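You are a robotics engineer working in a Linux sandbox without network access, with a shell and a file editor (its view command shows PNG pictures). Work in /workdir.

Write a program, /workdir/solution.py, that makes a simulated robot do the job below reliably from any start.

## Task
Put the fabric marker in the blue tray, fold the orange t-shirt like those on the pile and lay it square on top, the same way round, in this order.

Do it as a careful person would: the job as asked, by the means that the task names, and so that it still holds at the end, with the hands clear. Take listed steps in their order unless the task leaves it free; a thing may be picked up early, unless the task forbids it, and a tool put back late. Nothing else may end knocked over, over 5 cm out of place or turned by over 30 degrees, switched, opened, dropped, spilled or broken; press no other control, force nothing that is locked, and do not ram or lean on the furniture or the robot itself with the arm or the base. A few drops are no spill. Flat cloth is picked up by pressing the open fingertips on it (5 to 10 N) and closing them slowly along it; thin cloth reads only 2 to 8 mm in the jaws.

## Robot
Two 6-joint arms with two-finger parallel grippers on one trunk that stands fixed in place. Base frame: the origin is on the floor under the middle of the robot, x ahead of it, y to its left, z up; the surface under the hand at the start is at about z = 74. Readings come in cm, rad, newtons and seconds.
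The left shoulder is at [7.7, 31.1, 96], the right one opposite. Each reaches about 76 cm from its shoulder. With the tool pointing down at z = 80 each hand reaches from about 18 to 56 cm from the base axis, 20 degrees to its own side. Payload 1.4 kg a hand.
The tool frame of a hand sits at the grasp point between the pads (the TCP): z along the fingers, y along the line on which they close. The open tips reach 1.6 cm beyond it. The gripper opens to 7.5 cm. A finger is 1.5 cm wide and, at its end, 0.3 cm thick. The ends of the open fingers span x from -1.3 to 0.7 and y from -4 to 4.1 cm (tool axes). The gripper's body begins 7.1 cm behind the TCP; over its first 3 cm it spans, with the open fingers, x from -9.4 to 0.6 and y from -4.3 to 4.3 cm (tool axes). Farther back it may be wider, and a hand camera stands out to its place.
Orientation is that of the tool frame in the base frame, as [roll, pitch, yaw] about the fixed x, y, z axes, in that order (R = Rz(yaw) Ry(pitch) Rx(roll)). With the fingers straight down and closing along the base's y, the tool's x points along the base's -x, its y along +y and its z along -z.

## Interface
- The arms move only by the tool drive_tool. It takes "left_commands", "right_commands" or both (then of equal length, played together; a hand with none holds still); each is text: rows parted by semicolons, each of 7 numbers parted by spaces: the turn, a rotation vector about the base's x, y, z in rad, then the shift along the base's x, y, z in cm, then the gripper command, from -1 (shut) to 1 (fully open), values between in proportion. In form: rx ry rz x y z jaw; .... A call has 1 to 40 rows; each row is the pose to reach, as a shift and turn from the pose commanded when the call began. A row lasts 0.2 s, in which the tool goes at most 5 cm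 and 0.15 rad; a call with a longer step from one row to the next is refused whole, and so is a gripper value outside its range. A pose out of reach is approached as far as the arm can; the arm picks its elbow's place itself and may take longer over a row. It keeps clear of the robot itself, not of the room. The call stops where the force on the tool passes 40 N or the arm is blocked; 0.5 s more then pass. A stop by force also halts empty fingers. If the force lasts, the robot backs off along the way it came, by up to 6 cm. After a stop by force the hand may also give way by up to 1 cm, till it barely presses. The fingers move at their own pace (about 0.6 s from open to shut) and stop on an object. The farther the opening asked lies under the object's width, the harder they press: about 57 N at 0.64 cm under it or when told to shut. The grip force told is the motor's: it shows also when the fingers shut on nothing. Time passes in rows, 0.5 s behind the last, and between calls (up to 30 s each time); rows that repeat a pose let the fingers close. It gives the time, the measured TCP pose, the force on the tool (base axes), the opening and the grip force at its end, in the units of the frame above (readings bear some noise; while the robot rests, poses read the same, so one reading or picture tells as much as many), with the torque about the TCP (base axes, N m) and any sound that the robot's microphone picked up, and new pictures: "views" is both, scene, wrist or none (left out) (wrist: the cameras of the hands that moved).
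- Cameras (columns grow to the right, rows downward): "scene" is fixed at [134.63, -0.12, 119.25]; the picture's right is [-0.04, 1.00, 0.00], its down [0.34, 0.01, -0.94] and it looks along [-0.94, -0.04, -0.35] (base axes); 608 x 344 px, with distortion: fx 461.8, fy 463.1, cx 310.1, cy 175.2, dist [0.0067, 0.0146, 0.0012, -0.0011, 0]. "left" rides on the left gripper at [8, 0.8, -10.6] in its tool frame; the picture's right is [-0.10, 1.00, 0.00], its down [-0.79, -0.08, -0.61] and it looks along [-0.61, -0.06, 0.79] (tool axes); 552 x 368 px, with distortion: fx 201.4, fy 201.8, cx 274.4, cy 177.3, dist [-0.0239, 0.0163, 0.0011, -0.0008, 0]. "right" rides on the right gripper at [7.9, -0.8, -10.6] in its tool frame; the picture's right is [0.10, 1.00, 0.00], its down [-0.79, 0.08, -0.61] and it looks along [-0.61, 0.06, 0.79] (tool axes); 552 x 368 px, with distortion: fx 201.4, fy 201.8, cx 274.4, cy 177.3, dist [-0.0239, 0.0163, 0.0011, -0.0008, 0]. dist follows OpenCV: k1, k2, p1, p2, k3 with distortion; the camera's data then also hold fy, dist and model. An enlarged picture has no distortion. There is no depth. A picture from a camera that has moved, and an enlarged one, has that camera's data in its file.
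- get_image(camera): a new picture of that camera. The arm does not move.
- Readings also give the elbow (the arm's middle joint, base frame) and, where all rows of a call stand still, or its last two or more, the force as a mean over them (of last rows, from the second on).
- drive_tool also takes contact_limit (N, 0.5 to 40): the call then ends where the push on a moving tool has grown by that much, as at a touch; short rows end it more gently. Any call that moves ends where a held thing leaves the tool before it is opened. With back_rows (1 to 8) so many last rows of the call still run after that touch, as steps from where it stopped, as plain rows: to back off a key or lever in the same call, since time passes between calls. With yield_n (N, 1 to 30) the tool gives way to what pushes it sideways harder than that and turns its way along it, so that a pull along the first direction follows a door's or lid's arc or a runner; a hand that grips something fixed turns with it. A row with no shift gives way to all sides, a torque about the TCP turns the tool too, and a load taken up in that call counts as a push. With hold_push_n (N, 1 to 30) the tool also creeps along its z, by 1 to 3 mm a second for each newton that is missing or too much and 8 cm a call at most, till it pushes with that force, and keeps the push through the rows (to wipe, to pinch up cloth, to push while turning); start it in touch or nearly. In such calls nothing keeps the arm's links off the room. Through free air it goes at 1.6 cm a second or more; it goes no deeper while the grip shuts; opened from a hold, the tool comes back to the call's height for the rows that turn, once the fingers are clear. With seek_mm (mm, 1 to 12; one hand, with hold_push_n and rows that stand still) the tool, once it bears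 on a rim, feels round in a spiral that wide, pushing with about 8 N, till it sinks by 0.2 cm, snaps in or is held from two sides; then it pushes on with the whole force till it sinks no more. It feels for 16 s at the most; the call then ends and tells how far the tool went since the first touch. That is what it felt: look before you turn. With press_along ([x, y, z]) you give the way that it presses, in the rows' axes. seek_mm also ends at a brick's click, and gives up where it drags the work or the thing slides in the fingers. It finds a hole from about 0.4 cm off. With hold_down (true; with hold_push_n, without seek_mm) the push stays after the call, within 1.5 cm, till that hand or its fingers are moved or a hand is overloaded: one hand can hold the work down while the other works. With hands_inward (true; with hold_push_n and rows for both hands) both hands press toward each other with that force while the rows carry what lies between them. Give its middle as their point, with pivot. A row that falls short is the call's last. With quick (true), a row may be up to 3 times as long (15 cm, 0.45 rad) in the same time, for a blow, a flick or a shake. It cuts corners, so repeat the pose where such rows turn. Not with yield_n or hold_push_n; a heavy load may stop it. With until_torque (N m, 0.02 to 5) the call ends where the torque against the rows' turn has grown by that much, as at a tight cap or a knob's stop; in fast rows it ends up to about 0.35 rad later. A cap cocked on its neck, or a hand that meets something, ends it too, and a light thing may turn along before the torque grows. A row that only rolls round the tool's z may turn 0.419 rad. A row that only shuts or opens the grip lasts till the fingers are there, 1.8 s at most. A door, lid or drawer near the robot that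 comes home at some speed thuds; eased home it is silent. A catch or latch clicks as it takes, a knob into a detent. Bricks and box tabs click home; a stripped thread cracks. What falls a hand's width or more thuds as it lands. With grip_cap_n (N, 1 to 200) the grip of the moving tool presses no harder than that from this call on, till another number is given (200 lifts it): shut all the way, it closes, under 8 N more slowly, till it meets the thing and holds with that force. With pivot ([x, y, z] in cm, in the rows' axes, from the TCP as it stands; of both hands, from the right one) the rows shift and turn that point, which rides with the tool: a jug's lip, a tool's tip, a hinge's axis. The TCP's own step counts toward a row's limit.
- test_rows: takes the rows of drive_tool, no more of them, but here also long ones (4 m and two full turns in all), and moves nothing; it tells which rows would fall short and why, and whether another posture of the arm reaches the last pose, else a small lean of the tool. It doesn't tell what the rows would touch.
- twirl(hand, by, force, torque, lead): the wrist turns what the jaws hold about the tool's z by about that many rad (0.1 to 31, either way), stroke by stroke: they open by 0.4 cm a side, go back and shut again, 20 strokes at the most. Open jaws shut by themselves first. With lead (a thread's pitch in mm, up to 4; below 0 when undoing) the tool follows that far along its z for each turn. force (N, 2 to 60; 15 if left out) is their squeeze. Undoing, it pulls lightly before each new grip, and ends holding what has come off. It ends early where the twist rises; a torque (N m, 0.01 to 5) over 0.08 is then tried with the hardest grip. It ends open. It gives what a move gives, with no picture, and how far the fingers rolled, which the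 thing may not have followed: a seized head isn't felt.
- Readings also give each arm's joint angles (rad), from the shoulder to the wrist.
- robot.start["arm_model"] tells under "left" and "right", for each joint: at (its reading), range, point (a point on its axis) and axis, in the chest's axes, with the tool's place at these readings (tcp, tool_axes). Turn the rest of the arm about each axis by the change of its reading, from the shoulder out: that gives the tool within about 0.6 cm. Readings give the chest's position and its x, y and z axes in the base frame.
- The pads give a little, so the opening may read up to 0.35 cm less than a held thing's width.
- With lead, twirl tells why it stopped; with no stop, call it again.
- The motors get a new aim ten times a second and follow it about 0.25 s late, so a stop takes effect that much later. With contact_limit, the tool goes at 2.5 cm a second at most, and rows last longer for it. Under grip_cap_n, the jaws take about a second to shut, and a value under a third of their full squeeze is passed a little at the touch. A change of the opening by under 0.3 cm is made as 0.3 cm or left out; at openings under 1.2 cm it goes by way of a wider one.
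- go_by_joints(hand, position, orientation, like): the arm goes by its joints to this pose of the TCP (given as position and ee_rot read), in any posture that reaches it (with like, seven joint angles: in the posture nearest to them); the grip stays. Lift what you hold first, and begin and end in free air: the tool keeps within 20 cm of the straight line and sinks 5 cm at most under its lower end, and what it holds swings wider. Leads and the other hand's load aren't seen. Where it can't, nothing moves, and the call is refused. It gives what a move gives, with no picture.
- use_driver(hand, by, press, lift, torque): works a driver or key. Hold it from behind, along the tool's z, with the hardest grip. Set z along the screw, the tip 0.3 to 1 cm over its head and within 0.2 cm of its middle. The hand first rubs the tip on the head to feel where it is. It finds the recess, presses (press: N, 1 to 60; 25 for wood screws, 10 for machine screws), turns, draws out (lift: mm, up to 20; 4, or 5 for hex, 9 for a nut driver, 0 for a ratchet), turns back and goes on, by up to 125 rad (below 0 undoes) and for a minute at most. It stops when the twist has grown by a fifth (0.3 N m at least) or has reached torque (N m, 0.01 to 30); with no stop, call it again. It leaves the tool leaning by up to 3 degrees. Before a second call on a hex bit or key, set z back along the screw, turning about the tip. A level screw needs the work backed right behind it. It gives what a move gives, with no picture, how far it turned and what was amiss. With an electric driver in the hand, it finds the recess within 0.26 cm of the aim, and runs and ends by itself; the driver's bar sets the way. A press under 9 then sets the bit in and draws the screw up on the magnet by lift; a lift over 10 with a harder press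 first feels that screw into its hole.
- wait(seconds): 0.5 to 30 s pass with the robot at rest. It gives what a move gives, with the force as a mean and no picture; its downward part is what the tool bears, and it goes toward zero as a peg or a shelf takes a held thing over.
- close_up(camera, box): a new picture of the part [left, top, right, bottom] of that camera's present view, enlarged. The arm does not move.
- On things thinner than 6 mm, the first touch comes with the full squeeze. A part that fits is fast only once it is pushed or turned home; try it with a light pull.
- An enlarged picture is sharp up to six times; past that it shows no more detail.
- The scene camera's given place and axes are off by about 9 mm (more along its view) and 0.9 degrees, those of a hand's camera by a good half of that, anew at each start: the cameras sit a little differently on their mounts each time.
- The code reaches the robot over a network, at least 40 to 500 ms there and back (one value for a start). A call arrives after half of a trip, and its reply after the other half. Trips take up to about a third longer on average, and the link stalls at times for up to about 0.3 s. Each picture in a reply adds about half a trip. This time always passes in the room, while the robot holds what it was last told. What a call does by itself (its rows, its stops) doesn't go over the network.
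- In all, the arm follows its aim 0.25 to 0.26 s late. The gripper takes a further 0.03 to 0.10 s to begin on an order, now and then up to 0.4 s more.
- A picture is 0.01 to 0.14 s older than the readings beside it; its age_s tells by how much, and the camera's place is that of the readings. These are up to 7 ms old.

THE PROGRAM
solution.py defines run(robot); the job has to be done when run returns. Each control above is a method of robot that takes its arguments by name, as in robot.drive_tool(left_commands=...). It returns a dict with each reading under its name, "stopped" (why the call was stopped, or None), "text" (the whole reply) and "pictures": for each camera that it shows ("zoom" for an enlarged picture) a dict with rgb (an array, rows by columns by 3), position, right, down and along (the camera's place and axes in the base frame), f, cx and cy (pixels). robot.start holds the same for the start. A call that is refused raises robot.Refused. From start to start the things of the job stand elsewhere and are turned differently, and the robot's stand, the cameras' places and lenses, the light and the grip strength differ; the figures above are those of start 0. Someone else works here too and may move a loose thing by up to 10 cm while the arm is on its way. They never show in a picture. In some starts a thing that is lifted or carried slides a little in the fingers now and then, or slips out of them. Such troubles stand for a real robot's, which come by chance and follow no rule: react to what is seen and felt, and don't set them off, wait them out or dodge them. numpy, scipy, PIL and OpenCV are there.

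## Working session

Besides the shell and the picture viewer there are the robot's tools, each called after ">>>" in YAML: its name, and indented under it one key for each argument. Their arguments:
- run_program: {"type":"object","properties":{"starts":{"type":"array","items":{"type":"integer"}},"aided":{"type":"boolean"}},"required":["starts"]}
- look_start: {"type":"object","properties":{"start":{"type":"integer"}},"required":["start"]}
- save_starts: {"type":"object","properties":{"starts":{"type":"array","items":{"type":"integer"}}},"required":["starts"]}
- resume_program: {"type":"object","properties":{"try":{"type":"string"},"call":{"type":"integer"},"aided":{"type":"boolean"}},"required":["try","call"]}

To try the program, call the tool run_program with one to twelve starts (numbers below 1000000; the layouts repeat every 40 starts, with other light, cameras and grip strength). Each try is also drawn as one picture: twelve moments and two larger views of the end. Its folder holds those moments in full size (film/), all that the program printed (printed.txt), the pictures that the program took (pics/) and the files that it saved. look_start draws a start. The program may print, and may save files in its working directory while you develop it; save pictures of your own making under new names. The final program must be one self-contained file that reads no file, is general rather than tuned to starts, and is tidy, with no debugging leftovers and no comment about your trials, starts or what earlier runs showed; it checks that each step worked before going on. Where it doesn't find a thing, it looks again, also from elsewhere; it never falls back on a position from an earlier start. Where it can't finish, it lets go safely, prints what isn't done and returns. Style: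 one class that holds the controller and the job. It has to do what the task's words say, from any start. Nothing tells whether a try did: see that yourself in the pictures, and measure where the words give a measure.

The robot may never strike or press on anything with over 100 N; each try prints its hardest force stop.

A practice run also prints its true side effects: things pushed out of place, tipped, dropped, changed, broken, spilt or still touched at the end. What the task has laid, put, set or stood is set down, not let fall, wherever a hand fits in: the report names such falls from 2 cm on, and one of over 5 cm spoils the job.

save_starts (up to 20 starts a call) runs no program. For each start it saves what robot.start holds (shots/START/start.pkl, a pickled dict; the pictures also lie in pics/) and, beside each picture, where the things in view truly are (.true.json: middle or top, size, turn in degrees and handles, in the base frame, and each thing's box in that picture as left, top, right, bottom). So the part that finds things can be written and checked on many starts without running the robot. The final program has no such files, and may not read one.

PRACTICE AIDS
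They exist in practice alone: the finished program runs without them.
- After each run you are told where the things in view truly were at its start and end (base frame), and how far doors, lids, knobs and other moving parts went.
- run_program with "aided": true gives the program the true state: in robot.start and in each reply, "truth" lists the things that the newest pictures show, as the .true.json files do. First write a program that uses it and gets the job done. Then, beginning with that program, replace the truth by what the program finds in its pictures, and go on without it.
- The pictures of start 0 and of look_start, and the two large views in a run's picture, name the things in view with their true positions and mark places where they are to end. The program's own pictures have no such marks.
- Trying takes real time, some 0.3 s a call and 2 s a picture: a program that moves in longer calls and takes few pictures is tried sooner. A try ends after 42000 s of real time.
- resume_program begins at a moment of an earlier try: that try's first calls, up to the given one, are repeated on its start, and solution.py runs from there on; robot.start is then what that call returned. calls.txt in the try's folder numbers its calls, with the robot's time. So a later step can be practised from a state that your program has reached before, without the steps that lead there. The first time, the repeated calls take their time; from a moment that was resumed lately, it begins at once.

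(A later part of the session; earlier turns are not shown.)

```bash
cd /workdir; cat src/b_see.py src/c_find.py | head -c 29000
```

```text
    # ---------------------------------------------------------------- pictures

    @staticmethod
    def new_view(picture, camera):
        u, _, vt = np.linalg.svd(np.array([picture["right"], picture["down"], picture["along"]], float).T)
        lens = np.array([[picture["f"], 0, picture["cx"]], [0, picture.get("fy", picture["f"]), picture["cy"]],
                         [0, 0, 1]], float)
        return {"camera": camera, "rgb": np.ascontiguousarray(picture["rgb"]), "lens": lens,
                "dist": np.array(picture.get("dist", [0] * 5), float),
                "place": np.array(picture["position"], float), "axes": u @ vt}

    @staticmethod
    def project(view, points):
        """Pixels of points; far outside the picture for those behind or beside the camera."""
        local = (points - view["place"]) @ view["axes"]
        depth = np.maximum(local[..., 2], 1e-3)
        x, y = np.clip(local[..., 0] / depth, -3, 3), np.clip(local[..., 1] / depth, -3, 3)
        k1, k2, p1, p2, k3 = view["dist"]
        r = x * x + y * y
        gain = 1 + r * (k1 + r * (k2 + r * k3))
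        gain = np.where(r < 3.5, gain, 1)
        u = x * gain + 2 * p1 * x * y + p2 * (r + 2 * x * x)
        v = y * gain + 2 * p2 * x * y + p1 * (r + 2 * y * y)
        (fx, _, cx), (_, fy, cy) = view["lens"][:2]
        return np.stack([np.where(local[..., 2] > 0, fx * u + cx, -99), fy * v + cy], -1)

    @staticmethod
    def rays(view, pixels):
        flat = cv2.undistortPoints(np.array(pixels, float).reshape(-1, 1, 2), view["lens"], view["dist"])
        return np.c_[flat.reshape(-1, 2), np.ones(len(flat))]

    @staticmethod
    def grid(box, height, scale):
        """Points of a level rectangle; rows run along x and columns along y."""
        x, y = np.meshgrid(np.arange(box[0], box[1], 1 / scale), np.arange(box[2], box[3], 1 / scale), indexing="ij")
        return np.stack([x, y, np.full_like(x, height)], -1)

    def sample(self, view, points):
        """The view's colours at a grid of points, and which of them it shows."""
        pixels = self.project(view, points).astype(np.float32)
        free = np.ones(view["rgb"].shape[:2], np.uint8)
        if view["camera"] in self.finger_mask:
            free[self.finger_mask[view["camera"]]] = 0
        free[[0, 1, -2, -1]] = free[:, [0, 1, -2, -1]] = 0
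        return (cv2.remap(view["rgb"], pixels, None, cv2.INTER_LINEAR).astype(np.float32),
                cv2.remap(free, pixels, None, cv2.INTER_NEAREST) > 0)

    def find_table_colour(self, views):
        """The colour that the bare table has in a camera; it is the palest thing in its views."""
        samples = (self.sample(view, self.grid(BENCH, TABLE, 1.0)) for view in views)
        colours = np.concatenate([colours[shown] for colours, shown in samples]) + 1
        palest = colours[colours.min(axis=1) >= np.percentile(colours.min(axis=1), 80)]
        self.table_colour[views[0]["camera"]] = np.median(colours[is_bare(colours / np.median(palest, axis=0))], axis=0)

    def find_specks(self, view):
        """Note the marks of the bare table top, described as seen from straight above."""
        scale = 7.0
        colours, shown = self.sample(view, self.grid(BENCH, TABLE, scale))
        level = np.log(cv2.cvtColor(colours, cv2.COLOR_RGB2GRAY) + 8)
        detail = np.clip(128 + 250 * (level - cv2.blur(cv2.blur(level, (29, 29)), (29, 29))), 0, 255).astype(np.uint8)
        bare = shown & is_bare(cv2.blur(colours, (5, 5)) / self.table_colour[view["camera"]])
        points = self.sift.detect(detail, cv2.erode(bare.astype(np.uint8), np.ones((7, 7))))
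        points = list({(round(p.pt[0]), round(p.pt[1]), round(p.size)): p for p in points if p.size > 2.6}.values())
        for point in points:
            point.angle = 0
        view["specks"] = None
        if len(points) >= 12:
            points, marks = self.sift.compute(detail, points)
            xy = np.array([p.pt[::-1] for p in points]) / scale + [BENCH[0], BENCH[2]]
            view["specks"] = {"xy": xy, "marks": marks / (np.linalg.norm(marks, axis=1, keepdims=True) + 1e-6),
                              "rays": self.rays(view, self.project(view, np.c_[xy, np.full(len(xy), TABLE)]))}

    @staticmethod
    def common_specks(a, b, within):
        """Indices of the specks that two views share."""
        a, b = a["specks"], b["specks"]
        if a is None or b is None:
            return [], []
        unlike = 2 - 2 * a["marks"] @ b["marks"].T
        for axis in (0, 1):
            unlike[abs(a["xy"][:, None, axis] - b["xy"][:, axis]) > within] = 4
        best, each = unlike.argmin(axis=1), np.arange(len(unlike))
        first, second = np.partition(unlike, 1, axis=1)[:, :2].T
        sure = (unlike.argmin(axis=0)[best] == each) & (first < 0.7 * second) & (first < 0.35)
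        i, j = each[sure], best[sure]
        if len(i) < 10:
            return [], []
        fits = cv2.findHomography(a["xy"][i], b["xy"][j], cv2.RANSAC, 0.3)[1]
        if fits is None or fits.sum() < 10:
            return [], []
        return i[fits[:, 0] > 0], j[fits[:, 0] > 0]

    @staticmethod
    def on_table(place, directions):
        return place + directions * ((TABLE - place[..., 2]) / directions[..., 2])[..., None]

    @staticmethod
    def fit(misses, count, rounds):
        """Robust least squares on pixel misses, for unknowns with a prior spread of one.
        Gives the unknowns, what the pixels alone know of them, and the misses' sizes."""
        x = np.zeros(count)
        for _ in range(rounds):
            miss = misses(x)
            size = np.linalg.norm(miss, axis=1)
            weight = 0.7 / np.sqrt(1 + (size / max(1.5 * np.median(size), 0.5)) ** 2)[:, None]
            slope = np.stack([((misses(x + step) - miss) * weight).ravel() for step in np.eye(count) * 1e-3], 1) / 1e-3
            known = slope.T @ slope
            x = x - np.linalg.solve(known + np.eye(count), slope.T @ (miss * weight).ravel() + x)
        return x, known, np.linalg.norm(misses(x), axis=1)

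    # ---------------------------------------------------------------- calibration

    def hand_view(self, hand):
        view = self.new_view(self.robot.get_image(camera=hand)["pictures"][hand], hand)
        tcp, axes = self.reading(hand)
        view.update(tcp=tcp, tool=axes, terms=self.error_terms(hand, self.read_joints(hand)),
                    mount=(axes.T @ (view["place"] - tcp), axes.T @ view["axes"]))
        return view

    def camera_pose(self, view, error):
        """Where a hand's camera is when the TCP is off its reading by this shift and turn."""
        axes = turn(error[3:]) @ view["tool"]
        return (view["tcp"] + error[:3] + axes @ (view["mount"][0] + self.mount_shift[view["camera"]]),
                axes @ view["mount"][1])

    def scene_view(self, box=BENCH, heights=(TABLE, TABLE + 8)):
        """An enlarged scene picture of a part of the bench."""
        whole = self.new_view(self.robot.start["pictures"]["scene"], "scene")
        if self.scene_pose:
            whole["place"], whole["axes"] = self.scene_pose
        corners = self.project(whole, np.array([[x, y, z] for x in box[:2] for y in box[2:] for z in heights], float))
        size = whole["rgb"].shape[1::-1]
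        low, high = np.clip(corners.min(axis=0), 0, np.subtract(size, 20)), np.clip(corners.max(axis=0), 20, size)
        reply = self.robot.close_up(camera="scene", box=[int(v) for v in (*low, *high)])
        view = self.new_view(reply["pictures"]["zoom"], "scene")
        view["place"], view["axes"] = whole["place"], whole["axes"]
        return view

    def find_fingers(self, hand, views):
        """Mask the open fingers in a hand's camera, and place the camera by their tips."""
        view = views[0]
        light = np.max([cv2.GaussianBlur(v["rgb"].max(axis=2).astype(np.float32), (0, 0), 0.7)
                        / np.percentile(v["rgb"].max(axis=2), 75) for v in views], axis=0)
        dark = cv2.morphologyEx((light < 0.62).astype(np.uint8), cv2.MORPH_OPEN, np.ones((2, 2)))
        tips = np.array([[0.3, -3.95, TCP_TO_TIP], [0.3, 3.95, TCP_TO_TIP]])
        expected = self.project(view, view["tcp"] + tips @ view["tool"].T)
        middle, level = expected.mean(axis=0).astype(int)
        dark[:level - 50] = 0
        dark[level + 125:, middle - 110:middle + 110] = 1
        parts = cv2.connectedComponents(dark)[1]
        gripper = np.logical_or.accumulate(parts == parts[-1, middle], axis=0)
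        self.finger_mask[hand] = cv2.dilate(gripper.astype(np.uint8), np.ones((9, 9))) > 0
        tops, seen = (~gripper).sum(axis=0), []
        for u in expected[:, 0].astype(int):
            columns = np.arange(u - 40, u + 41)
            seen.append([columns[tops[columns] <= tops[columns].min() + 2].mean(), tops[columns].min()])
        offsets = seen - expected
        if abs(offsets).max() < 38 and (abs(offsets[0] - offsets[1]) < (36, 12)).all():
            rays = self.rays(view, seen)

            def misses(x):
                local = (tips - view["mount"][0] - 1.2 * x) @ view["mount"][1]
                return (local[:, :2] / local[:, 2:] - rays[:, :2]) * view["lens"][0, 0]
            self.mount_shift[hand] = 1.2 * self.fit(misses, 3, 3)[0]

    def adjust(self, views, misses, rounds):
        """Place views, the hands' first, as the arms' errors and the scene camera's allow,
        so that their misses in pixels are least. Gives the misses' sizes."""
        common = 6 + 2 * len(ERROR_MEAN)

        def placed(x):
            for k, view in enumerate(views):
                if view["camera"] in HANDS:
                    arm_error = ERROR_MEAN + x[6:common].reshape(2, -1)[HANDS.index(view["camera"])]
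                    error = view["terms"] @ arm_error + x[common:].reshape(-1, 6)[k] * POSE_NOISE
                    place, axes = self.camera_pose(view, error)
                    yield {**view, "place": place, "axes": axes, "error": error}
                else:
                    yield {**view, "place": view["place"] + 0.8 * x[:3], "axes": turn(0.01 * x[3:6]) @ view["axes"]}

        count = common + 6 * sum(view["camera"] in HANDS for view in views)
        x, _, sizes = self.fit(lambda x: misses(list(placed(x))), count, rounds)
        for view, new in zip(views, list(placed(x))):
            view.update(new)
        return sizes

    def accept(self, view, doubt):
        """Take a placed view as a measure of its arm's errors, or of the scene camera's place."""
        hand = view["camera"]
        if hand in HANDS:
            self.note_sighting(view, view["error"], np.diag((doubt * POSE_NOISE) ** 2))
            self.goal[hand] = (*self.true_pose(hand), self.goal[hand][2])
        else:
            self.scene_pose = view["place"], view["axes"]

    def make_map(self, views):
        """Adjust all cameras and both arms' errors until the views agree on the table's specks."""
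        for view in views:
            self.find_specks(view)
        links = []
        for a in range(len(views)):
            for b in range(a):
                shared = list(zip(*self.common_specks(views[a], views[b], 9.0)))
                links += [(a, b, views[a]["specks"]["rays"][i], views[b]["specks"]["rays"][j])
                          for i, j in shared[::len(shared) // 40 + 1]]
        if len(links) < 100:
            return False
        first, second, first_rays, second_rays = (np.array(column) for column in zip(*links))
        source, target = np.r_[first, second], np.r_[second, first]
        source_rays, target_rays = np.r_[first_rays, second_rays], np.r_[second_rays, first_rays]
        focal = np.array([min(view["lens"][0, 0], 700) for view in views])
        reach = [np.linalg.norm(self.on_table(views[k]["place"], views[k]["axes"] @ ray) - views[k]["place"]) ** 2
                 / (views[k]["place"][2] - TABLE) / focal[k] for k, ray in zip(source, source_rays)]
        sharper = np.array(reach) <= np.roll(reach, len(links))
        source, target, source_rays, target_rays = (a[sharper] for a in (source, target, source_rays, target_rays))

        def misses(placed):
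            places, axes = (np.array([view[key] for view in placed]) for key in ("place", "axes"))
            points = self.on_table(places[source], np.einsum("nij,nj->ni", axes[source], source_rays))
            local = np.einsum("nij,ni->nj", axes[target], points - places[target])
            return (local[:, :2] / local[:, 2:] - target_rays[:, :2]) * focal[target, None]

        sizes = self.adjust(views, misses, 7)
        if np.median(sizes) > 1.2:
            return False
        for k, view in enumerate(views):
            if ((source == k) | (target == k))[sizes < 1.5].sum() >= 25:
                self.find_specks(view)
                self.map_views.append(view)
                self.accept(view, 0.0)
        return True

    def edge_distances(self, view):
        """How far each pixel lies outside orange cloth; less than zero inside it."""
        cloth = ndimage.binary_fill_holes(is_orange((view["rgb"] + 1.0) / self.table_colour[view["camera"]]))
        cloth = ndimage.binary_opening(cloth, np.ones((3, 3)))
        free = np.pad(~self.finger_mask.get(view["camera"], cloth & False), 1)
        free = ndimage.binary_erosion(free, iterations=3)[1:-1, 1:-1]
        inner, outer = cloth & ~ndimage.binary_erosion(cloth), ~cloth & ndimage.binary_dilation(cloth)
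        return np.where(cloth, 0.5 - ndimage.distance_transform_edt(~(outer & free)),
                        ndimage.distance_transform_edt(~(inner & free)) - 0.5)

    def align_by_shirt(self, views):
        """Calibrate a camera that is too glaring to show specks by the flat shirt's outline."""
        points = self.shirt["points"]
        cells = np.round((points[:, :2] - points[:, :2].min(axis=0)) * CELLS).astype(int) + 1
        mask = np.zeros(cells.max(axis=0) + 2, bool)
        mask[tuple(cells.T)] = True
        outline = points[~ndimage.binary_erosion(mask)[tuple(cells.T)]][::5]
        distances = [self.edge_distances(view) for view in views]
        for rounds in (8, 6):
            shown = [outline[self.sample(view, outline[None])[1][0]] for view in views]

            def misses(placed):
                return 0.5 * np.concatenate([
                    ndimage.map_coordinates(distance, self.project(view, seen).T[::-1], order=1, mode="nearest")
                    for view, seen, distance in zip(placed, shown, distances)])[:, None]
            sizes = self.adjust(views, misses, rounds)
        if np.median(sizes) > 1.0:
            raise Failed(f"the {views[0]['camera']} camera shows too little of the table")
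        for view in views:
            self.accept(view, 1.0)

    def note_sighting(self, view, error, doubt):
        """Refit an arm's errors with one more measurement of them."""
        hand = view["camera"]
        weight = np.linalg.inv(doubt + np.diag(POSE_NOISE ** 2))
        self.sightings[hand].append((view["terms"].T @ weight @ view["terms"], view["terms"].T @ weight @ error))
        known, pull = (sum(column) for column in zip(*self.sightings[hand]))
        self.arm_error[hand] = np.linalg.solve(known + np.eye(len(pull)), pull + ERROR_MEAN)

    def sight(self, view):
        """Place a hand's view on the map. Gives the arm's error there and the doubt in it, or None."""
        expected = view["terms"] @ self.arm_error[view["camera"]]
        view["place"], view["axes"] = self.camera_pose(view, expected)
        self.find_specks(view)
        points, rays = [], []
        for other in self.map_views:
            i, j = self.common_specks(view, other, 6.0)
            if len(i):
                points += list(self.on_table(other["place"], other["specks"]["rays"][j] @ other["axes"].T))
                rays += list(view["specks"]["rays"][i])
        if len(points) < 20:
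            return None
        points, rays, spread = np.array(points), np.array(rays), np.array([0.5] * 3 + [0.02] * 3)

        def misses(x):
            place, axes = self.camera_pose(view, expected + x * spread)
            local = (points - place) @ axes
            return (local[:, :2] / local[:, 2:] - rays[:, :2]) * view["lens"][0, 0] * 0.5
        x, known, sizes = self.fit(misses, 6, 4)
        if np.median(sizes) > 1.0:
            return None
        view["place"], view["axes"] = self.camera_pose(view, expected + x * spread)
        view["surprise"] = np.linalg.norm((x * spread)[:3])
        return expected + x * spread, np.linalg.inv(known + 0.01 * np.eye(6)) * np.outer(spread, spread)

    def look(self, hand):
        """A picture from a hand, placed on the map; it also refines the arm's errors. An arm that
        is seen far off may still be swaying, and is given time."""
        view = self.hand_view(hand)
        sighting = self.sight(view)
        if sighting and view["surprise"] > 0.9:
            self.last = self.robot.wait(seconds=1.0)
            view = self.hand_view(hand)
            sighting = self.sight(view)
        if sighting and view["surprise"] < 2.0:
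            self.note_sighting(view, *sighting)
        return view

    # Stops of the left and the right hand from which they see the whole bench: x, y, z, yaw, pitch.
    SURVEY = [((33, 38, 98, 0.0, 0.15), (31, -27, 100, 1.4, -0.15)),
              ((46, 32, 96, -1.3, 0.0), (49, -34, 96, 0.0, 0.2)),
              ((43, 14, 96, -1.1, 0.05), (42, -16, 96, 1.3, 0.05)),
              ((31, 14, 95, 0.6, -0.1), (30, -20, 95, -0.3, -0.1))]

    def rest_pose(self, hand):
        return np.array([27.0, 45.0 * SIDE[hand], 99.0]), tool(0.3 * SIDE[hand]), OPEN

    def rest(self, *hands):
        self.must_move(**{hand: [self.rest_pose(hand)] for hand in hands})

    def tour(self, take_view, shift=(0, 0, 0)):
        """Pictures of the whole bench from both hands, which end at rest."""
        views = []
        for stops in self.SURVEY:
            self.must_move(**{hand: [(np.add(stop[:3], shift), tool(*stop[3:]), OPEN)]
                              for hand, stop in zip(HANDS, stops)})
            views += [take_view(hand) for hand in HANDS]
        self.rest(*HANDS)
        return views + [take_view(hand) for hand in HANDS]

    def scene_views(self):
        middle = (BENCH[2] + BENCH[3]) / 2
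        return [self.scene_view((*BENCH[:2], *span)) for span in ((BENCH[2], middle + 8), (middle - 8, BENCH[3]))]

    def survey(self):
        """Look over the bench with all cameras, calibrate them and the arms on it, and find the shirt."""
        for shift in ((0, 0, 0), (3, 0, -2), (-2, 0, 2)):
            views = self.tour(self.hand_view, shift) + self.scene_views()
            by_camera = {camera: [view for view in views if view["camera"] == camera] for camera in (*HANDS, "scene")}
            for camera, own in by_camera.items():
                if camera in HANDS:
                    self.find_fingers(camera, own)
                self.find_table_colour(own)
            if self.make_map(views):
                break
        else:
            raise Failed("the pictures of the table do not agree")
        self.shirt = self.search("shirt", self.find_shirt, self.map_views)
        for own in by_camera.values():
            loose = [view for view in own if not any(view is other for other in self.map_views)]
            if len(loose) > len(own) / 2:
                self.align_by_shirt(loose)
        return views

    # ---------------------------------------------------------------- finding things

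    def tints(self, view, points):
        """Colours as parts of the bare table's, and which of the points the view shows."""
        colours, shown = self.sample(view, points)
        return (colours + 1) / self.table_colour[view["camera"]], shown

    @staticmethod
    def sharpness(view, points):
        rays = view["place"] - points
        return min(view["lens"][0, 0], 700) * rays[..., 2] ** 2 / (rays ** 2).sum(axis=-1) ** 1.5

    def blend(self, views, points):
        """The views' tints at a grid of points, each weighed by how sharply it shows them."""
        total, weights = 0, 1e-12
        for view in views:
            tints, shown = self.tints(view, points)
            weight = shown * self.sharpness(view, points) ** 3
            total, weights = total + tints * weight[..., None], weights + weight
        return (total / weights[..., None]).astype(np.float32), weights > 1e-9

    @staticmethod
    def hull(mask):
        """The convex hull of a mask's largest cluster."""
        mask = ndimage.binary_opening(mask, np.ones((2, 2)))
        labels, count = ndimage.label(ndimage.binary_dilation(mask, np.ones((9, 9))))
        filled = np.zeros(mask.shape, np.uint8)
        if count:
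            cells = np.argwhere(mask & (labels == np.bincount(labels[mask]).argmax()))
            cv2.fillConvexPoly(filled, cv2.convexHull(cells[:, ::-1].astype(np.int32)), 1)
        return filled > 0

    def patches(self, views, box, heights, has_colour, share=0.6, convex=False):
        """The patches that have a colour at all these heights in that share of the views,
        each as its points, the largest first."""
        mask = True
        for height in heights:
            points = self.grid(box, height, CELLS)
            hits = count = 0
            for view in views:
                tints, shown = self.tints(view, points)
                coloured = self.hull(shown & has_colour(tints)) if convex else has_colour(tints)
                hits, count = hits + (shown & coloured), count + (shown & (coloured | (tints.max(axis=2) > 0.35)))
            mask = mask & (hits > share * count)
        mask = ndimage.binary_opening(ndimage.binary_fill_holes(mask), np.ones((5, 5)))
        labels, count = ndimage.label(mask)
        return sorted((points[labels == k + 1] for k in range(count)), key=len, reverse=True)

    @staticmethod
    def rectangle(points, angle):
        """Middle, length and width of a patch that lies along this angle."""
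        axes = np.array([unit(angle), unit(angle + pi / 2), UP])
        local = points @ axes.T
        spans = []
        for along, across in ((0, 1), (1, 0)):
            lanes = np.round(local[:, across]).astype(int)
            lanes -= lanes.min()
            index = np.unique(lanes)
            spans.append([np.percentile(ndimage.minimum(local[:, along], lanes, index), 30),
                          np.percentile(ndimage.maximum(local[:, along], lanes, index), 70)])
        return np.r_[np.mean(spans, axis=1), local[0, 2]] @ axes, *(np.ptp(spans, axis=1) + 1 / CELLS)

    @staticmethod
    def mirror_axis(points, angles):
        """Of these angles, the one about which a patch is most alike on both sides, and how alike."""
        xy = (points[:, :2] - points[:, :2].mean(axis=0)) * CELLS
        half = int(np.ceil(np.linalg.norm(xy, axis=1).max())) + 3
        origin = xy[0] - np.round(xy[0]) - half
        mask = np.zeros((2 * half + 1,) * 2, np.float32)
        mask[tuple(np.round(xy - origin).astype(int).T)] = 1
        likeness = []
        for angle in angles:
            across = unit(angle + pi / 2)[:2]
            mirrored = xy[::3] - 2 * np.outer(xy[::3] @ across, across)
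            likeness.append(ndimage.map_coordinates(mask, (mirrored - origin).T, order=1).mean())
        return angles[np.argmax(likeness)], max(likeness)

    @staticmethod
    def long_axis(points):
        _, size, degrees = cv2.minAreaRect(points[:, :2].astype(np.float32))
        return np.radians(degrees) + (size[0] < size[1]) * pi / 2

    def find_shirt(self, views):
        """The flat shirt: the middle of its hem, its angle toward the collar, and its measures."""
        found = self.patches(views, BENCH, [TABLE + CLOTH / 2], is_orange)
        if not found or len(found[0]) < 1150 * CELLS ** 2:
            return None
        points = found[0]
        angle = self.mirror_axis(points, np.arange(0, pi, 0.04))[0]
        angle, likeness = self.mirror_axis(points, angle + np.arange(-0.04, 0.04, 0.003))
        middle = points.mean(axis=0)
        u, v = (points - middle) @ unit(angle), (points - middle) @ unit(angle + pi / 2)
        if u[abs(v) > 0.9 * abs(v).max()].mean() < 0:
            angle, u, v = angle + pi, -u, -v
        hem = np.median([u[abs(v - lane) < 0.5].min() for lane in range(-10, 11, 2)])
        if likeness < 0.95:
            return None
        collar = np.percentile(u, 99.9)
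        return {"points": points, "hem": middle + unit(angle) * hem, "angle": wrap(angle), "u": u - hem, "v": v,
                "length": collar - hem, "half_span": np.ptp(v) / 2,
                "chest": self.texture(views, middle + unit(angle) * (collar - 11), angle, (9, 6))[0]}

    def texture(self, views, middle, angle, half_size):
        """The fine pattern of a level rectangle."""
        local = self.grid((-half_size[0], half_size[0], -half_size[1], half_size[1]), 0.0, CELLS)
        tints, shown = self.blend(views, middle + local @ turn(UP * angle).T)
        light = tints[..., 0] + tints[..., 1]
        level = np.log(np.where(shown, light, np.median(light[shown]) if shown.any() else 1))
        return cv2.GaussianBlur(level, (0, 0), 1) - cv2.GaussianBlur(level, (0, 0), 5), shown

    def height_of(self, views, middle, angle, half_size, heights):
        """The height at which the views agree best on the pattern of a level rectangle."""
        scores = []
        for height in heights:
            seen = [self.texture([view], np.r_[middle[:2], height], angle, half_size) for view in views]
            seen = [pattern * shown for pattern, shown in seen if shown.mean() > 0.4]
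            seen = [pattern / (np.linalg.norm(pattern) + 1e-6) for pattern in seen]
            scores.append(((sum(seen) ** 2).sum() - len(seen)) / len(seen) / (len(seen) - 1) if len(seen) > 1 else 0)
        return heights[np.argmax(scores)], max(scores)

    def find_chest(self, views, middle, angle):
        """How well the shirt's collar and print show on a level rectangle, and where from its middle."""
        pattern = self.texture(views, middle, angle, (14, 11))[0]
        match = cv2.matchTemplate(pattern, self.shirt["chest"], cv2.TM_CCOEFF_NORMED)
        return match.max(), np.array(np.unravel_index(match.argmax(), match.shape)) / CELLS - 5

    def find_pile(self, views, box=BENCH):
        """The pile's top: its middle, its angle toward the collar, its length and its width."""
        found = [points for points in self.patches(views, box, [TABLE + 1.5], is_orange, 0.75)
                 if 200 < len(points) / CELLS ** 2 < 750]
        if not found:
            return None
        middle, angle = found[0].mean(axis=0), self.long_axis(found[0])
        top, agreement = self.height_of(views, middle, angle, (8, 7), TABLE + np.arange(1.5, 16, 0.5))
        top = self.height_of(views, middle, angle, (8, 7), top + np.arange(-0.4, 0.5, 0.1))[0]
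        found = self.patches(views, around(middle, 18), [top - 0.8], is_orange, 0.85)
        if agreement < 0.15 or not found:
            return None
        points, angle = found[0], self.long_axis(found[0])
        middle = np.r_[points.mean(axis=0)[:2], top]
        angles = angle + np.arange(4) * pi / 2
        angle = angles[np.argmax([self.find_chest(views, middle, a)[0] for a in angles])]
        angle = self.mirror_axis(points, angle + np.arange(-0.12, 0.12, 0.005))[0]
        middle, length, width = self.rectangle(points, angle)
        return {"points": points, "middle": np.r_[middle[:2], top], "angle": wrap(angle),
                "length": length, "width": width}

    def find_tray(self, views):
        box = (BENCH[0], BENCH[1] + 4, BENCH[2] - 6, BENCH[3])
        found = self.patches(views, box, [TABLE, TABLE + TRAY_RIM], is_blue, convex=True)
        if not found or len(found[0]) < 90 * CELLS ** 2:
            return None
        angle = self.long_axis(found[0])
        middle, length, width = self.rectangle(found[0], angle)
        return {"points": found[0], "middle": np.r_[middle[:2], TABLE + TRAY_FLOOR], "angle": angle,
                "length": length, "width": width}

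    def marker_scores(self, view, joints, angles):
        """How well a view shows the marker lying along each angle with its cap's edge at each point,
        and whether all its parts stand out there."""
        ahead = np.c_[np.cos(angles), np.sin(angles), 0 * angles]
        beside = np.cross(ahead, view["place"] - joints)
        beside /= np.linalg.norm(beside, axis=1, keepdims=True)
        facing = np.cross(beside, ahead)

        def strip(begin, end, *offsets):
            """The mean levels of the colours along lines on or beside the marker."""
            lines = [joints + beside * offset + facing * max(0, MARKER_RADIUS ** 2 - offset ** 2) ** 0.5
                     for offset in offsets]
            points = [line + ahead * along for line in lines for along in np.linspace(begin, end, 2 + int(end - begin))]
            tints, shown = self.tints(view, np.array(points))
            
```

```bash
cd /workdir; cat src/b_see.py src/c_find.py | tail -c +29001; cat src/d_marker.py
```

```text
count = np.where(shown.mean(axis=0) >= 0.5, shown.sum(axis=0), np.nan)
            return (np.log(tints + 0.1) * shown[..., None]).sum(axis=0) / count[:, None]

        end = MARKER_LENGTH - MARKER_CAP - 0.5
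        barrel, cap = strip(0.6, end, -0.5, 0, 0.5), strip(-3.8, -0.6, -0.5, 0.5)
        white, black = barrel.min(axis=1), cap.max(axis=1)
        flanks = white - np.array([strip(0.6, end, offset).min(axis=1) for offset in (-1.15, 1.15)])
        edge = (strip(0.2, 0.9, 0) - strip(-0.9, -0.2, 0)).min(axis=1)
        apart = np.min([abs(strip(-3.8, -0.6, offset) - cap).max(axis=1) for offset in (-1.7, 1.7)], axis=0)
        uneven = np.maximum(abs(strip(0.6, 3, -0.5, 0, 0.5) - barrel), abs(strip(-1.6, -0.6, -0.5, 0.5) - cap))
        scores = np.minimum(flanks.mean(axis=0), 0.6) + 0.3 * (white - black + edge) + 0.3 * np.minimum(apart, 0.5)
        distinct = ((flanks.min(axis=0) > 0.04) & (flanks.mean(axis=0) > 0.22)
                    & (white - black > 0.7) & (edge > 0.5) & (apart > 0.3)
                    & (uneven.max(axis=1) < 0.25) & (np.ptp(barrel, axis=1) < 0.2) & (np.ptp(cap, axis=1) < 0.35))
        return np.nan_to_num(scores), distinct

    def fit_marker(self, view, cap):
        """The marker whose cap a view shows near this point, or None."""
        joint, angle = cap, 0.0
        for turns, shifts, sidesteps in ((np.arange(0, 2 * pi, 0.09), np.arange(0, 5, 0.6), np.arange(-2, 3) * 0.4),
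                                         (np.arange(-5, 6) * 0.02, np.arange(-4, 5) * 0.15, np.arange(-4, 5) * 0.1)):
            angles, along, aside = (a.ravel() for a in np.meshgrid(angle + turns, shifts, sidesteps))
            joints = joint + np.c_[along * np.cos(angles) - aside * np.sin(angles),
                                   along * np.sin(angles) + aside * np.cos(angles), 0 * angles]
            scores, distinct = self.marker_scores(view, joints, angles)
            best = scores.argmax()
            joint, angle = joints[best], angles[best]
        middle = joint + unit(angle) * (MARKER_LENGTH / 2 - MARKER_CAP) - UP * MARKER_RADIUS
        return {"middle": middle, "angle": angle, "score": scores[best]} if distinct[best] else None

    def find_marker(self, views, box=BENCH, floor=TABLE):
        """The marker, known by a black cap with a white barrel behind it."""
        scale = 6.0
        points = self.grid(box, floor + MARKER_RADIUS, scale)
        tints, shown = self.blend(views, points)
        tints = cv2.blur(tints, (3, 3))
        grey = shown & (tints.max(axis=2) < 1.7 * tints.min(axis=2))
        caps = []
        for limit in (0.35, 0.48, 0.62):
            labels, count = ndimage.label(ndimage.binary_opening(grey & (tints.max(axis=2) < limit), np.ones((5, 5))))
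            for blob in (points[labels == k + 1] for k in range(count)):
                if 4 < len(blob) / scale ** 2 < 30 and all(np.linalg.norm(blob.mean(axis=0) - cap) > 1 for cap in caps):
                    caps.append(blob.mean(axis=0))
        found = []
        for cap in caps:
            showing = [view for view in views if self.sample(view, cap[None, None])[1].all()]
            fits = (self.fit_marker(view, cap) for view in sorted(showing, key=lambda v: -self.sharpness(v, cap))[:2])
            found.append(next(filter(None, fits), None))
        return max(filter(None, found), key=lambda marker: marker["score"], default=None)

    def search(self, name, find, views=None):
        """Find a thing in these views or, failing that, in new ones from all over the bench."""
        found = views and find(views)
        for shift in ((0, 0, 0), (4, 0, 3)):
            found = found or find(self.tour(self.look, shift) + self.scene_views())
        if not found:
            raise Failed(f"the {name} was not found")
        return found

    def still_there(self, cloth, views):
        """Whether new views show cloth within 1 cm of wherever it was found."""
        points = cloth["points"][::len(cloth["points"]) // 3000 + 1]
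        tints, shown = self.blend(views, points + np.array([unit(k * pi / 4) for k in range(8)])[:, None])
        missing = (shown & ~is_orange(tints) & (tints.max(axis=2) > 0.5)).all(axis=0)
        return missing.sum() <= 0.01 * shown.all(axis=0).sum()

    # ---------------------------------------------------------------- the marker

    CARRY_HEIGHT = 4.2

    @staticmethod
    def marker_pose(middle, yaw, pitch, roll):
        """Where the hand is when it holds the marker lying on this point; roll turns it about its length."""
        axes = turn(unit(yaw) * roll) @ tool(yaw, pitch)
        return middle + UP * MARKER_RADIUS + axes[:, 2] * 0.5, axes

    def plan_hold(self, hand, middle, angle, pitches, most_roll):
        """The most upright (yaw, pitch, roll) with which a hand can be at a marker lying there."""
        heading = atan2(*(middle - SHOULDER[hand])[1::-1])
        holds = [(heading + wrap(angle + flip - heading), pitch, roll) for flip in (0, pi) for pitch in pitches
                 for roll in np.arange(-7, 8) * 0.1 if abs(roll) <= most_roll]
        for hold in sorted(holds, key=lambda h: h[1] + 2 * abs(h[2]) + 0.1 * abs(h[0] - heading)):
            tip, axes = self.marker_pose(middle, *hold)
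            if abs(hold[0] - heading) < 2 and self.reaches(hand, tip + UP * self.CARRY_HEIGHT, axes):
                return hold
        return None

    def plan_pick(self, hand, marker):
        most_roll = 0.25 if hand == "right" else 0.55
        return self.plan_hold(hand, marker["middle"], marker["angle"], np.arange(8) * 0.1, most_roll)

    @staticmethod
    def lies_on(point, thing):
        return np.linalg.norm(thing["points"][:, :2] - point[:2], axis=1).min() < 0.5

    def locate_marker(self, views, tray, box=BENCH):
        """The marker, with the height of what it lies on."""
        marker = self.find_marker(views, box)
        if marker and (self.lies_on(marker["middle"], tray) or self.lies_on(marker["middle"], self.shirt)):
            return self.find_marker(views, around(marker["middle"], 12), TABLE + TRAY_FLOOR)
        return marker

    @staticmethod
    def in_tray(marker, tray, margin=0.3):
        """Whether both ends of the marker lie inside the tray's walls by this margin."""
        ends = marker["middle"] + np.outer([-0.5, 0.5], unit(marker["angle"]) * MARKER_LENGTH) - tray["middle"]
        return (abs(ends @ turn(UP * tray["angle"]))[:, :2] < TRAY_INSIDE / 2 - margin).all()

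    @staticmethod
    def has_moved(tray, seen):
        """Whether a tray that may be partly hidden is seen somewhere else."""
        hidden = abs(seen["length"] - tray["length"]) + abs(seen["width"] - tray["width"])
        return (np.linalg.norm(seen["middle"] - tray["middle"]) > 1 + hidden
                or abs(wrap(seen["angle"] - tray["angle"], pi)) > 0.12 + 0.1 * hidden)

    def relay_spot(self):
        """A bare place where the left hand can lay the marker pointing at the right shoulder."""
        cloth = self.shirt["points"][::7]
        spots = self.grid((28, 46, 0, 45), TABLE, 1.0).reshape(-1, 3)
        for spot in spots[np.argsort(np.linalg.norm(spots - SHOULDER["right"], axis=1))]:
            angle = atan2(*(spot - SHOULDER["right"])[1::-1])
            if hypot(*(spot - SHOULDER["left"])[:2]) > 19 and all(
                    np.linalg.norm(cloth - spot - unit(angle) * along, axis=1).min() > 2 for along in (-7, 0, 7)):
                return {"middle": spot, "angle": angle}
        raise Failed("there is no room to pass the marker on")

    def pick_marker(self, hand, marker, tray):
        """Grip the marker where it is seen from just above. Gives the hold, or None."""
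        for _ in range(4):
            hold = marker and self.plan_pick(hand, marker)
            if hold is None:
                return None
            tip, axes = self.marker_pose(marker["middle"], *hold)
            above = tip - axes[:, 2] * 8
            over = [(np.r_[above[:2], 90], axes, OPEN)] if np.linalg.norm(above - self.goal[hand][0]) > 12 else []
            self.must_move(**{hand: over + [(above, axes, OPEN)]})
            self.settle(hand)
            before, box = marker, around(marker["middle"], 18)
            marker = (self.locate_marker([self.look(hand)], tray, box)
                      or self.locate_marker([self.scene_view(box)], tray, box))
            if marker and np.linalg.norm(marker["middle"] - before["middle"]) < 2.5:
                hold = (hold[0] + wrap(marker["angle"] - hold[0], pi), *hold[1:])
                if abs(wrap(marker["angle"] - before["angle"], pi)) < 0.25:
                    break
        else:
            return None
        tip, axes = self.marker_pose(marker["middle"], *hold)
        self.must_move(2.5, **{hand: [(tip - axes[:, 2] * 4, axes, 3.3 if marker["middle"][2] > TABLE + 0.1 else 4.4)]})
        self.settle(hand)
        self.lower(hand, tip, axes)
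        self.must_move(**{hand: [(None, None, 2.6), (None, None, 0.0)]})
        if not self.holds_marker(hand):
            return None
        self.must_move(1.5, **{hand: [(tip + UP * self.CARRY_HEIGHT, None, None)]})
        return (marker["middle"], *hold) if self.holds_marker(hand) else None

    def lower(self, hand, tip, axes):
        """Come down on a place ever more slowly; a touch may end it early."""
        heights = (1.7, 1.2, 0.85, 0.6, 0.38, 0.18, 0.0)
        self.move(1.0, 0.0, **{hand: [(tip + UP * height, axes, None) for height in heights]})

    def holds_marker(self, hand):
        return 0.9 < self.opening(hand) < 2.8

    def carry_marker(self, hand, held, place):
        """Carry the marker low, level and round the pile, till it is over the place. Gives the new hold."""
        hold = self.plan_hold(hand, place["middle"], place["angle"], [held[2]], 0.75)
        if hold is None:
            raise Failed(f"the {hand} hand cannot reach the place for the marker")
        begin, end, pile = held[0], place["middle"], np.r_[self.pile["middle"][:2], TABLE]
        way = end - begin
        nearest = begin + way * np.clip((pile - begin) @ way / max(way @ way, 1), 0.3, 0.7)
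        corner = pile + (nearest - pile) * max(1, 26 / np.linalg.norm(nearest - pile))
        legs = np.cumsum([0, np.linalg.norm(corner - begin), np.linalg.norm(end - corner)])
        path = []
        for t in eased(max(int(legs[2] / 3.2), int(abs(hold[0] - held[1]) / 0.08)) + 3):
            point = np.array([np.interp(t * legs[2], legs, column) for column in zip(begin, corner, end)])
            turned = np.add(held[1:], np.subtract(hold, held[1:]) * min(1, 1.25 * t))
            path.append((*self.marker_pose(point + UP * self.CARRY_HEIGHT, *turned), 0.0))
        if not self.move(4.0, 0.0, **{hand: path}) and self.holds_marker(hand):
            self.must_move(1.5, **self.not_reached)
        return (end, *hold)

    def set_marker_down(self, hand, held):
        self.settle(hand)
        tip, axes = self.marker_pose(*held)
        self.lower(hand, tip + UP * 0.15, axes)
        width = self.opening(hand) + 1.1
        self.must_move(1.2, **{hand: [(None, None, width), (None, None, None), (tip - axes[:, 2] * 4, None, None)]})

    def put_down(self, *hands):
        """Lower whatever the hands hold to what is below it and open them there."""
        paths = {}
        for hand in hands:
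            tip, _, width = self.goal[hand]
            if width == 0 and self.opening(hand) > 0.04:
                over_pile = self.pile and np.linalg.norm(self.pile["points"][:, :2] - tip[:2], axis=1).min() < 2
                paths[hand] = [(np.r_[tip[:2], self.pile["middle"][2] + 2.2 if over_pile else TABLE + 1.2], None, None)]
        if paths:
            self.move(1.5, 0.0, **paths)
            self.move(1.5, 0.0, **{hand: [(None, None, 3.0), (None, None, None)] for hand in paths})

    def rise(self, hand):
        """Draw a hand back and up from what it worked on, and look at that."""
        tip, axes, _ = self.goal[hand]
        clear = tip - axes[:, 2] * 4
        self.must_move(3.0, **{hand: [(clear, None, max(self.opening(hand), 2.5)),
                                      (clear - axes[:, 2] * 3 + UP * 3, None, OPEN)]})
        view = self.look(hand)
        self.must_move(**{hand: [(np.r_[self.goal[hand][0][:2], 92], None, None), self.rest_pose(hand)]})
        return view

    def bring_marker(self, hand, marker, tray):
        """Take the marker to the tray or, with the left hand, toward it. Gives where to look for it next."""
        held = self.pick_marker(hand, marker, tray)
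        if held is None:
            return marker["middle"]
        held = self.carry_marker(hand, held, tray if hand == "right" else self.relay_spot())
        for _ in range(2 if hand == "right" else 0):
            seen = self.find_tray([self.scene_view(around(tray["middle"], 24))])
            if not (seen and self.has_moved(tray, seen) and self.holds_marker(hand)):
                break
            tray, held = seen, self.carry_marker(hand, held, seen)
        if self.holds_marker(hand):
            self.set_marker_down(hand, held)
        return held[0]

    def stow_marker(self, views):
        """Bring the marker into the tray; where the right hand cannot reach it, the left passes it on."""
        tray = self.search("tray", self.find_tray, views[-2:])
        marker = self.search("marker", lambda seen: self.locate_marker(seen, tray), views)
        for _ in range(8):
            if self.in_tray(marker, tray):
                return tray
            hand = next((hand for hand in HANDS[::-1] if self.plan_pick(hand, marker)), None)
            if hand is None:
                raise Failed("the marker lies out of reach")
            try:
                near = self.bring_marker(hand, marker, tray)
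            except Failed:
                self.put_down(hand)
                near = None
            views = [self.rise(hand)] + self.scene_views()
            tray = self.search("tray", self.find_tray, views[-2:])
            marker = (near is not None and self.locate_marker(views, tray, around(near, 17))
                      or self.search("marker", lambda seen: self.locate_marker(seen, tray)))
        raise Failed("the marker did not get into the tray")
```

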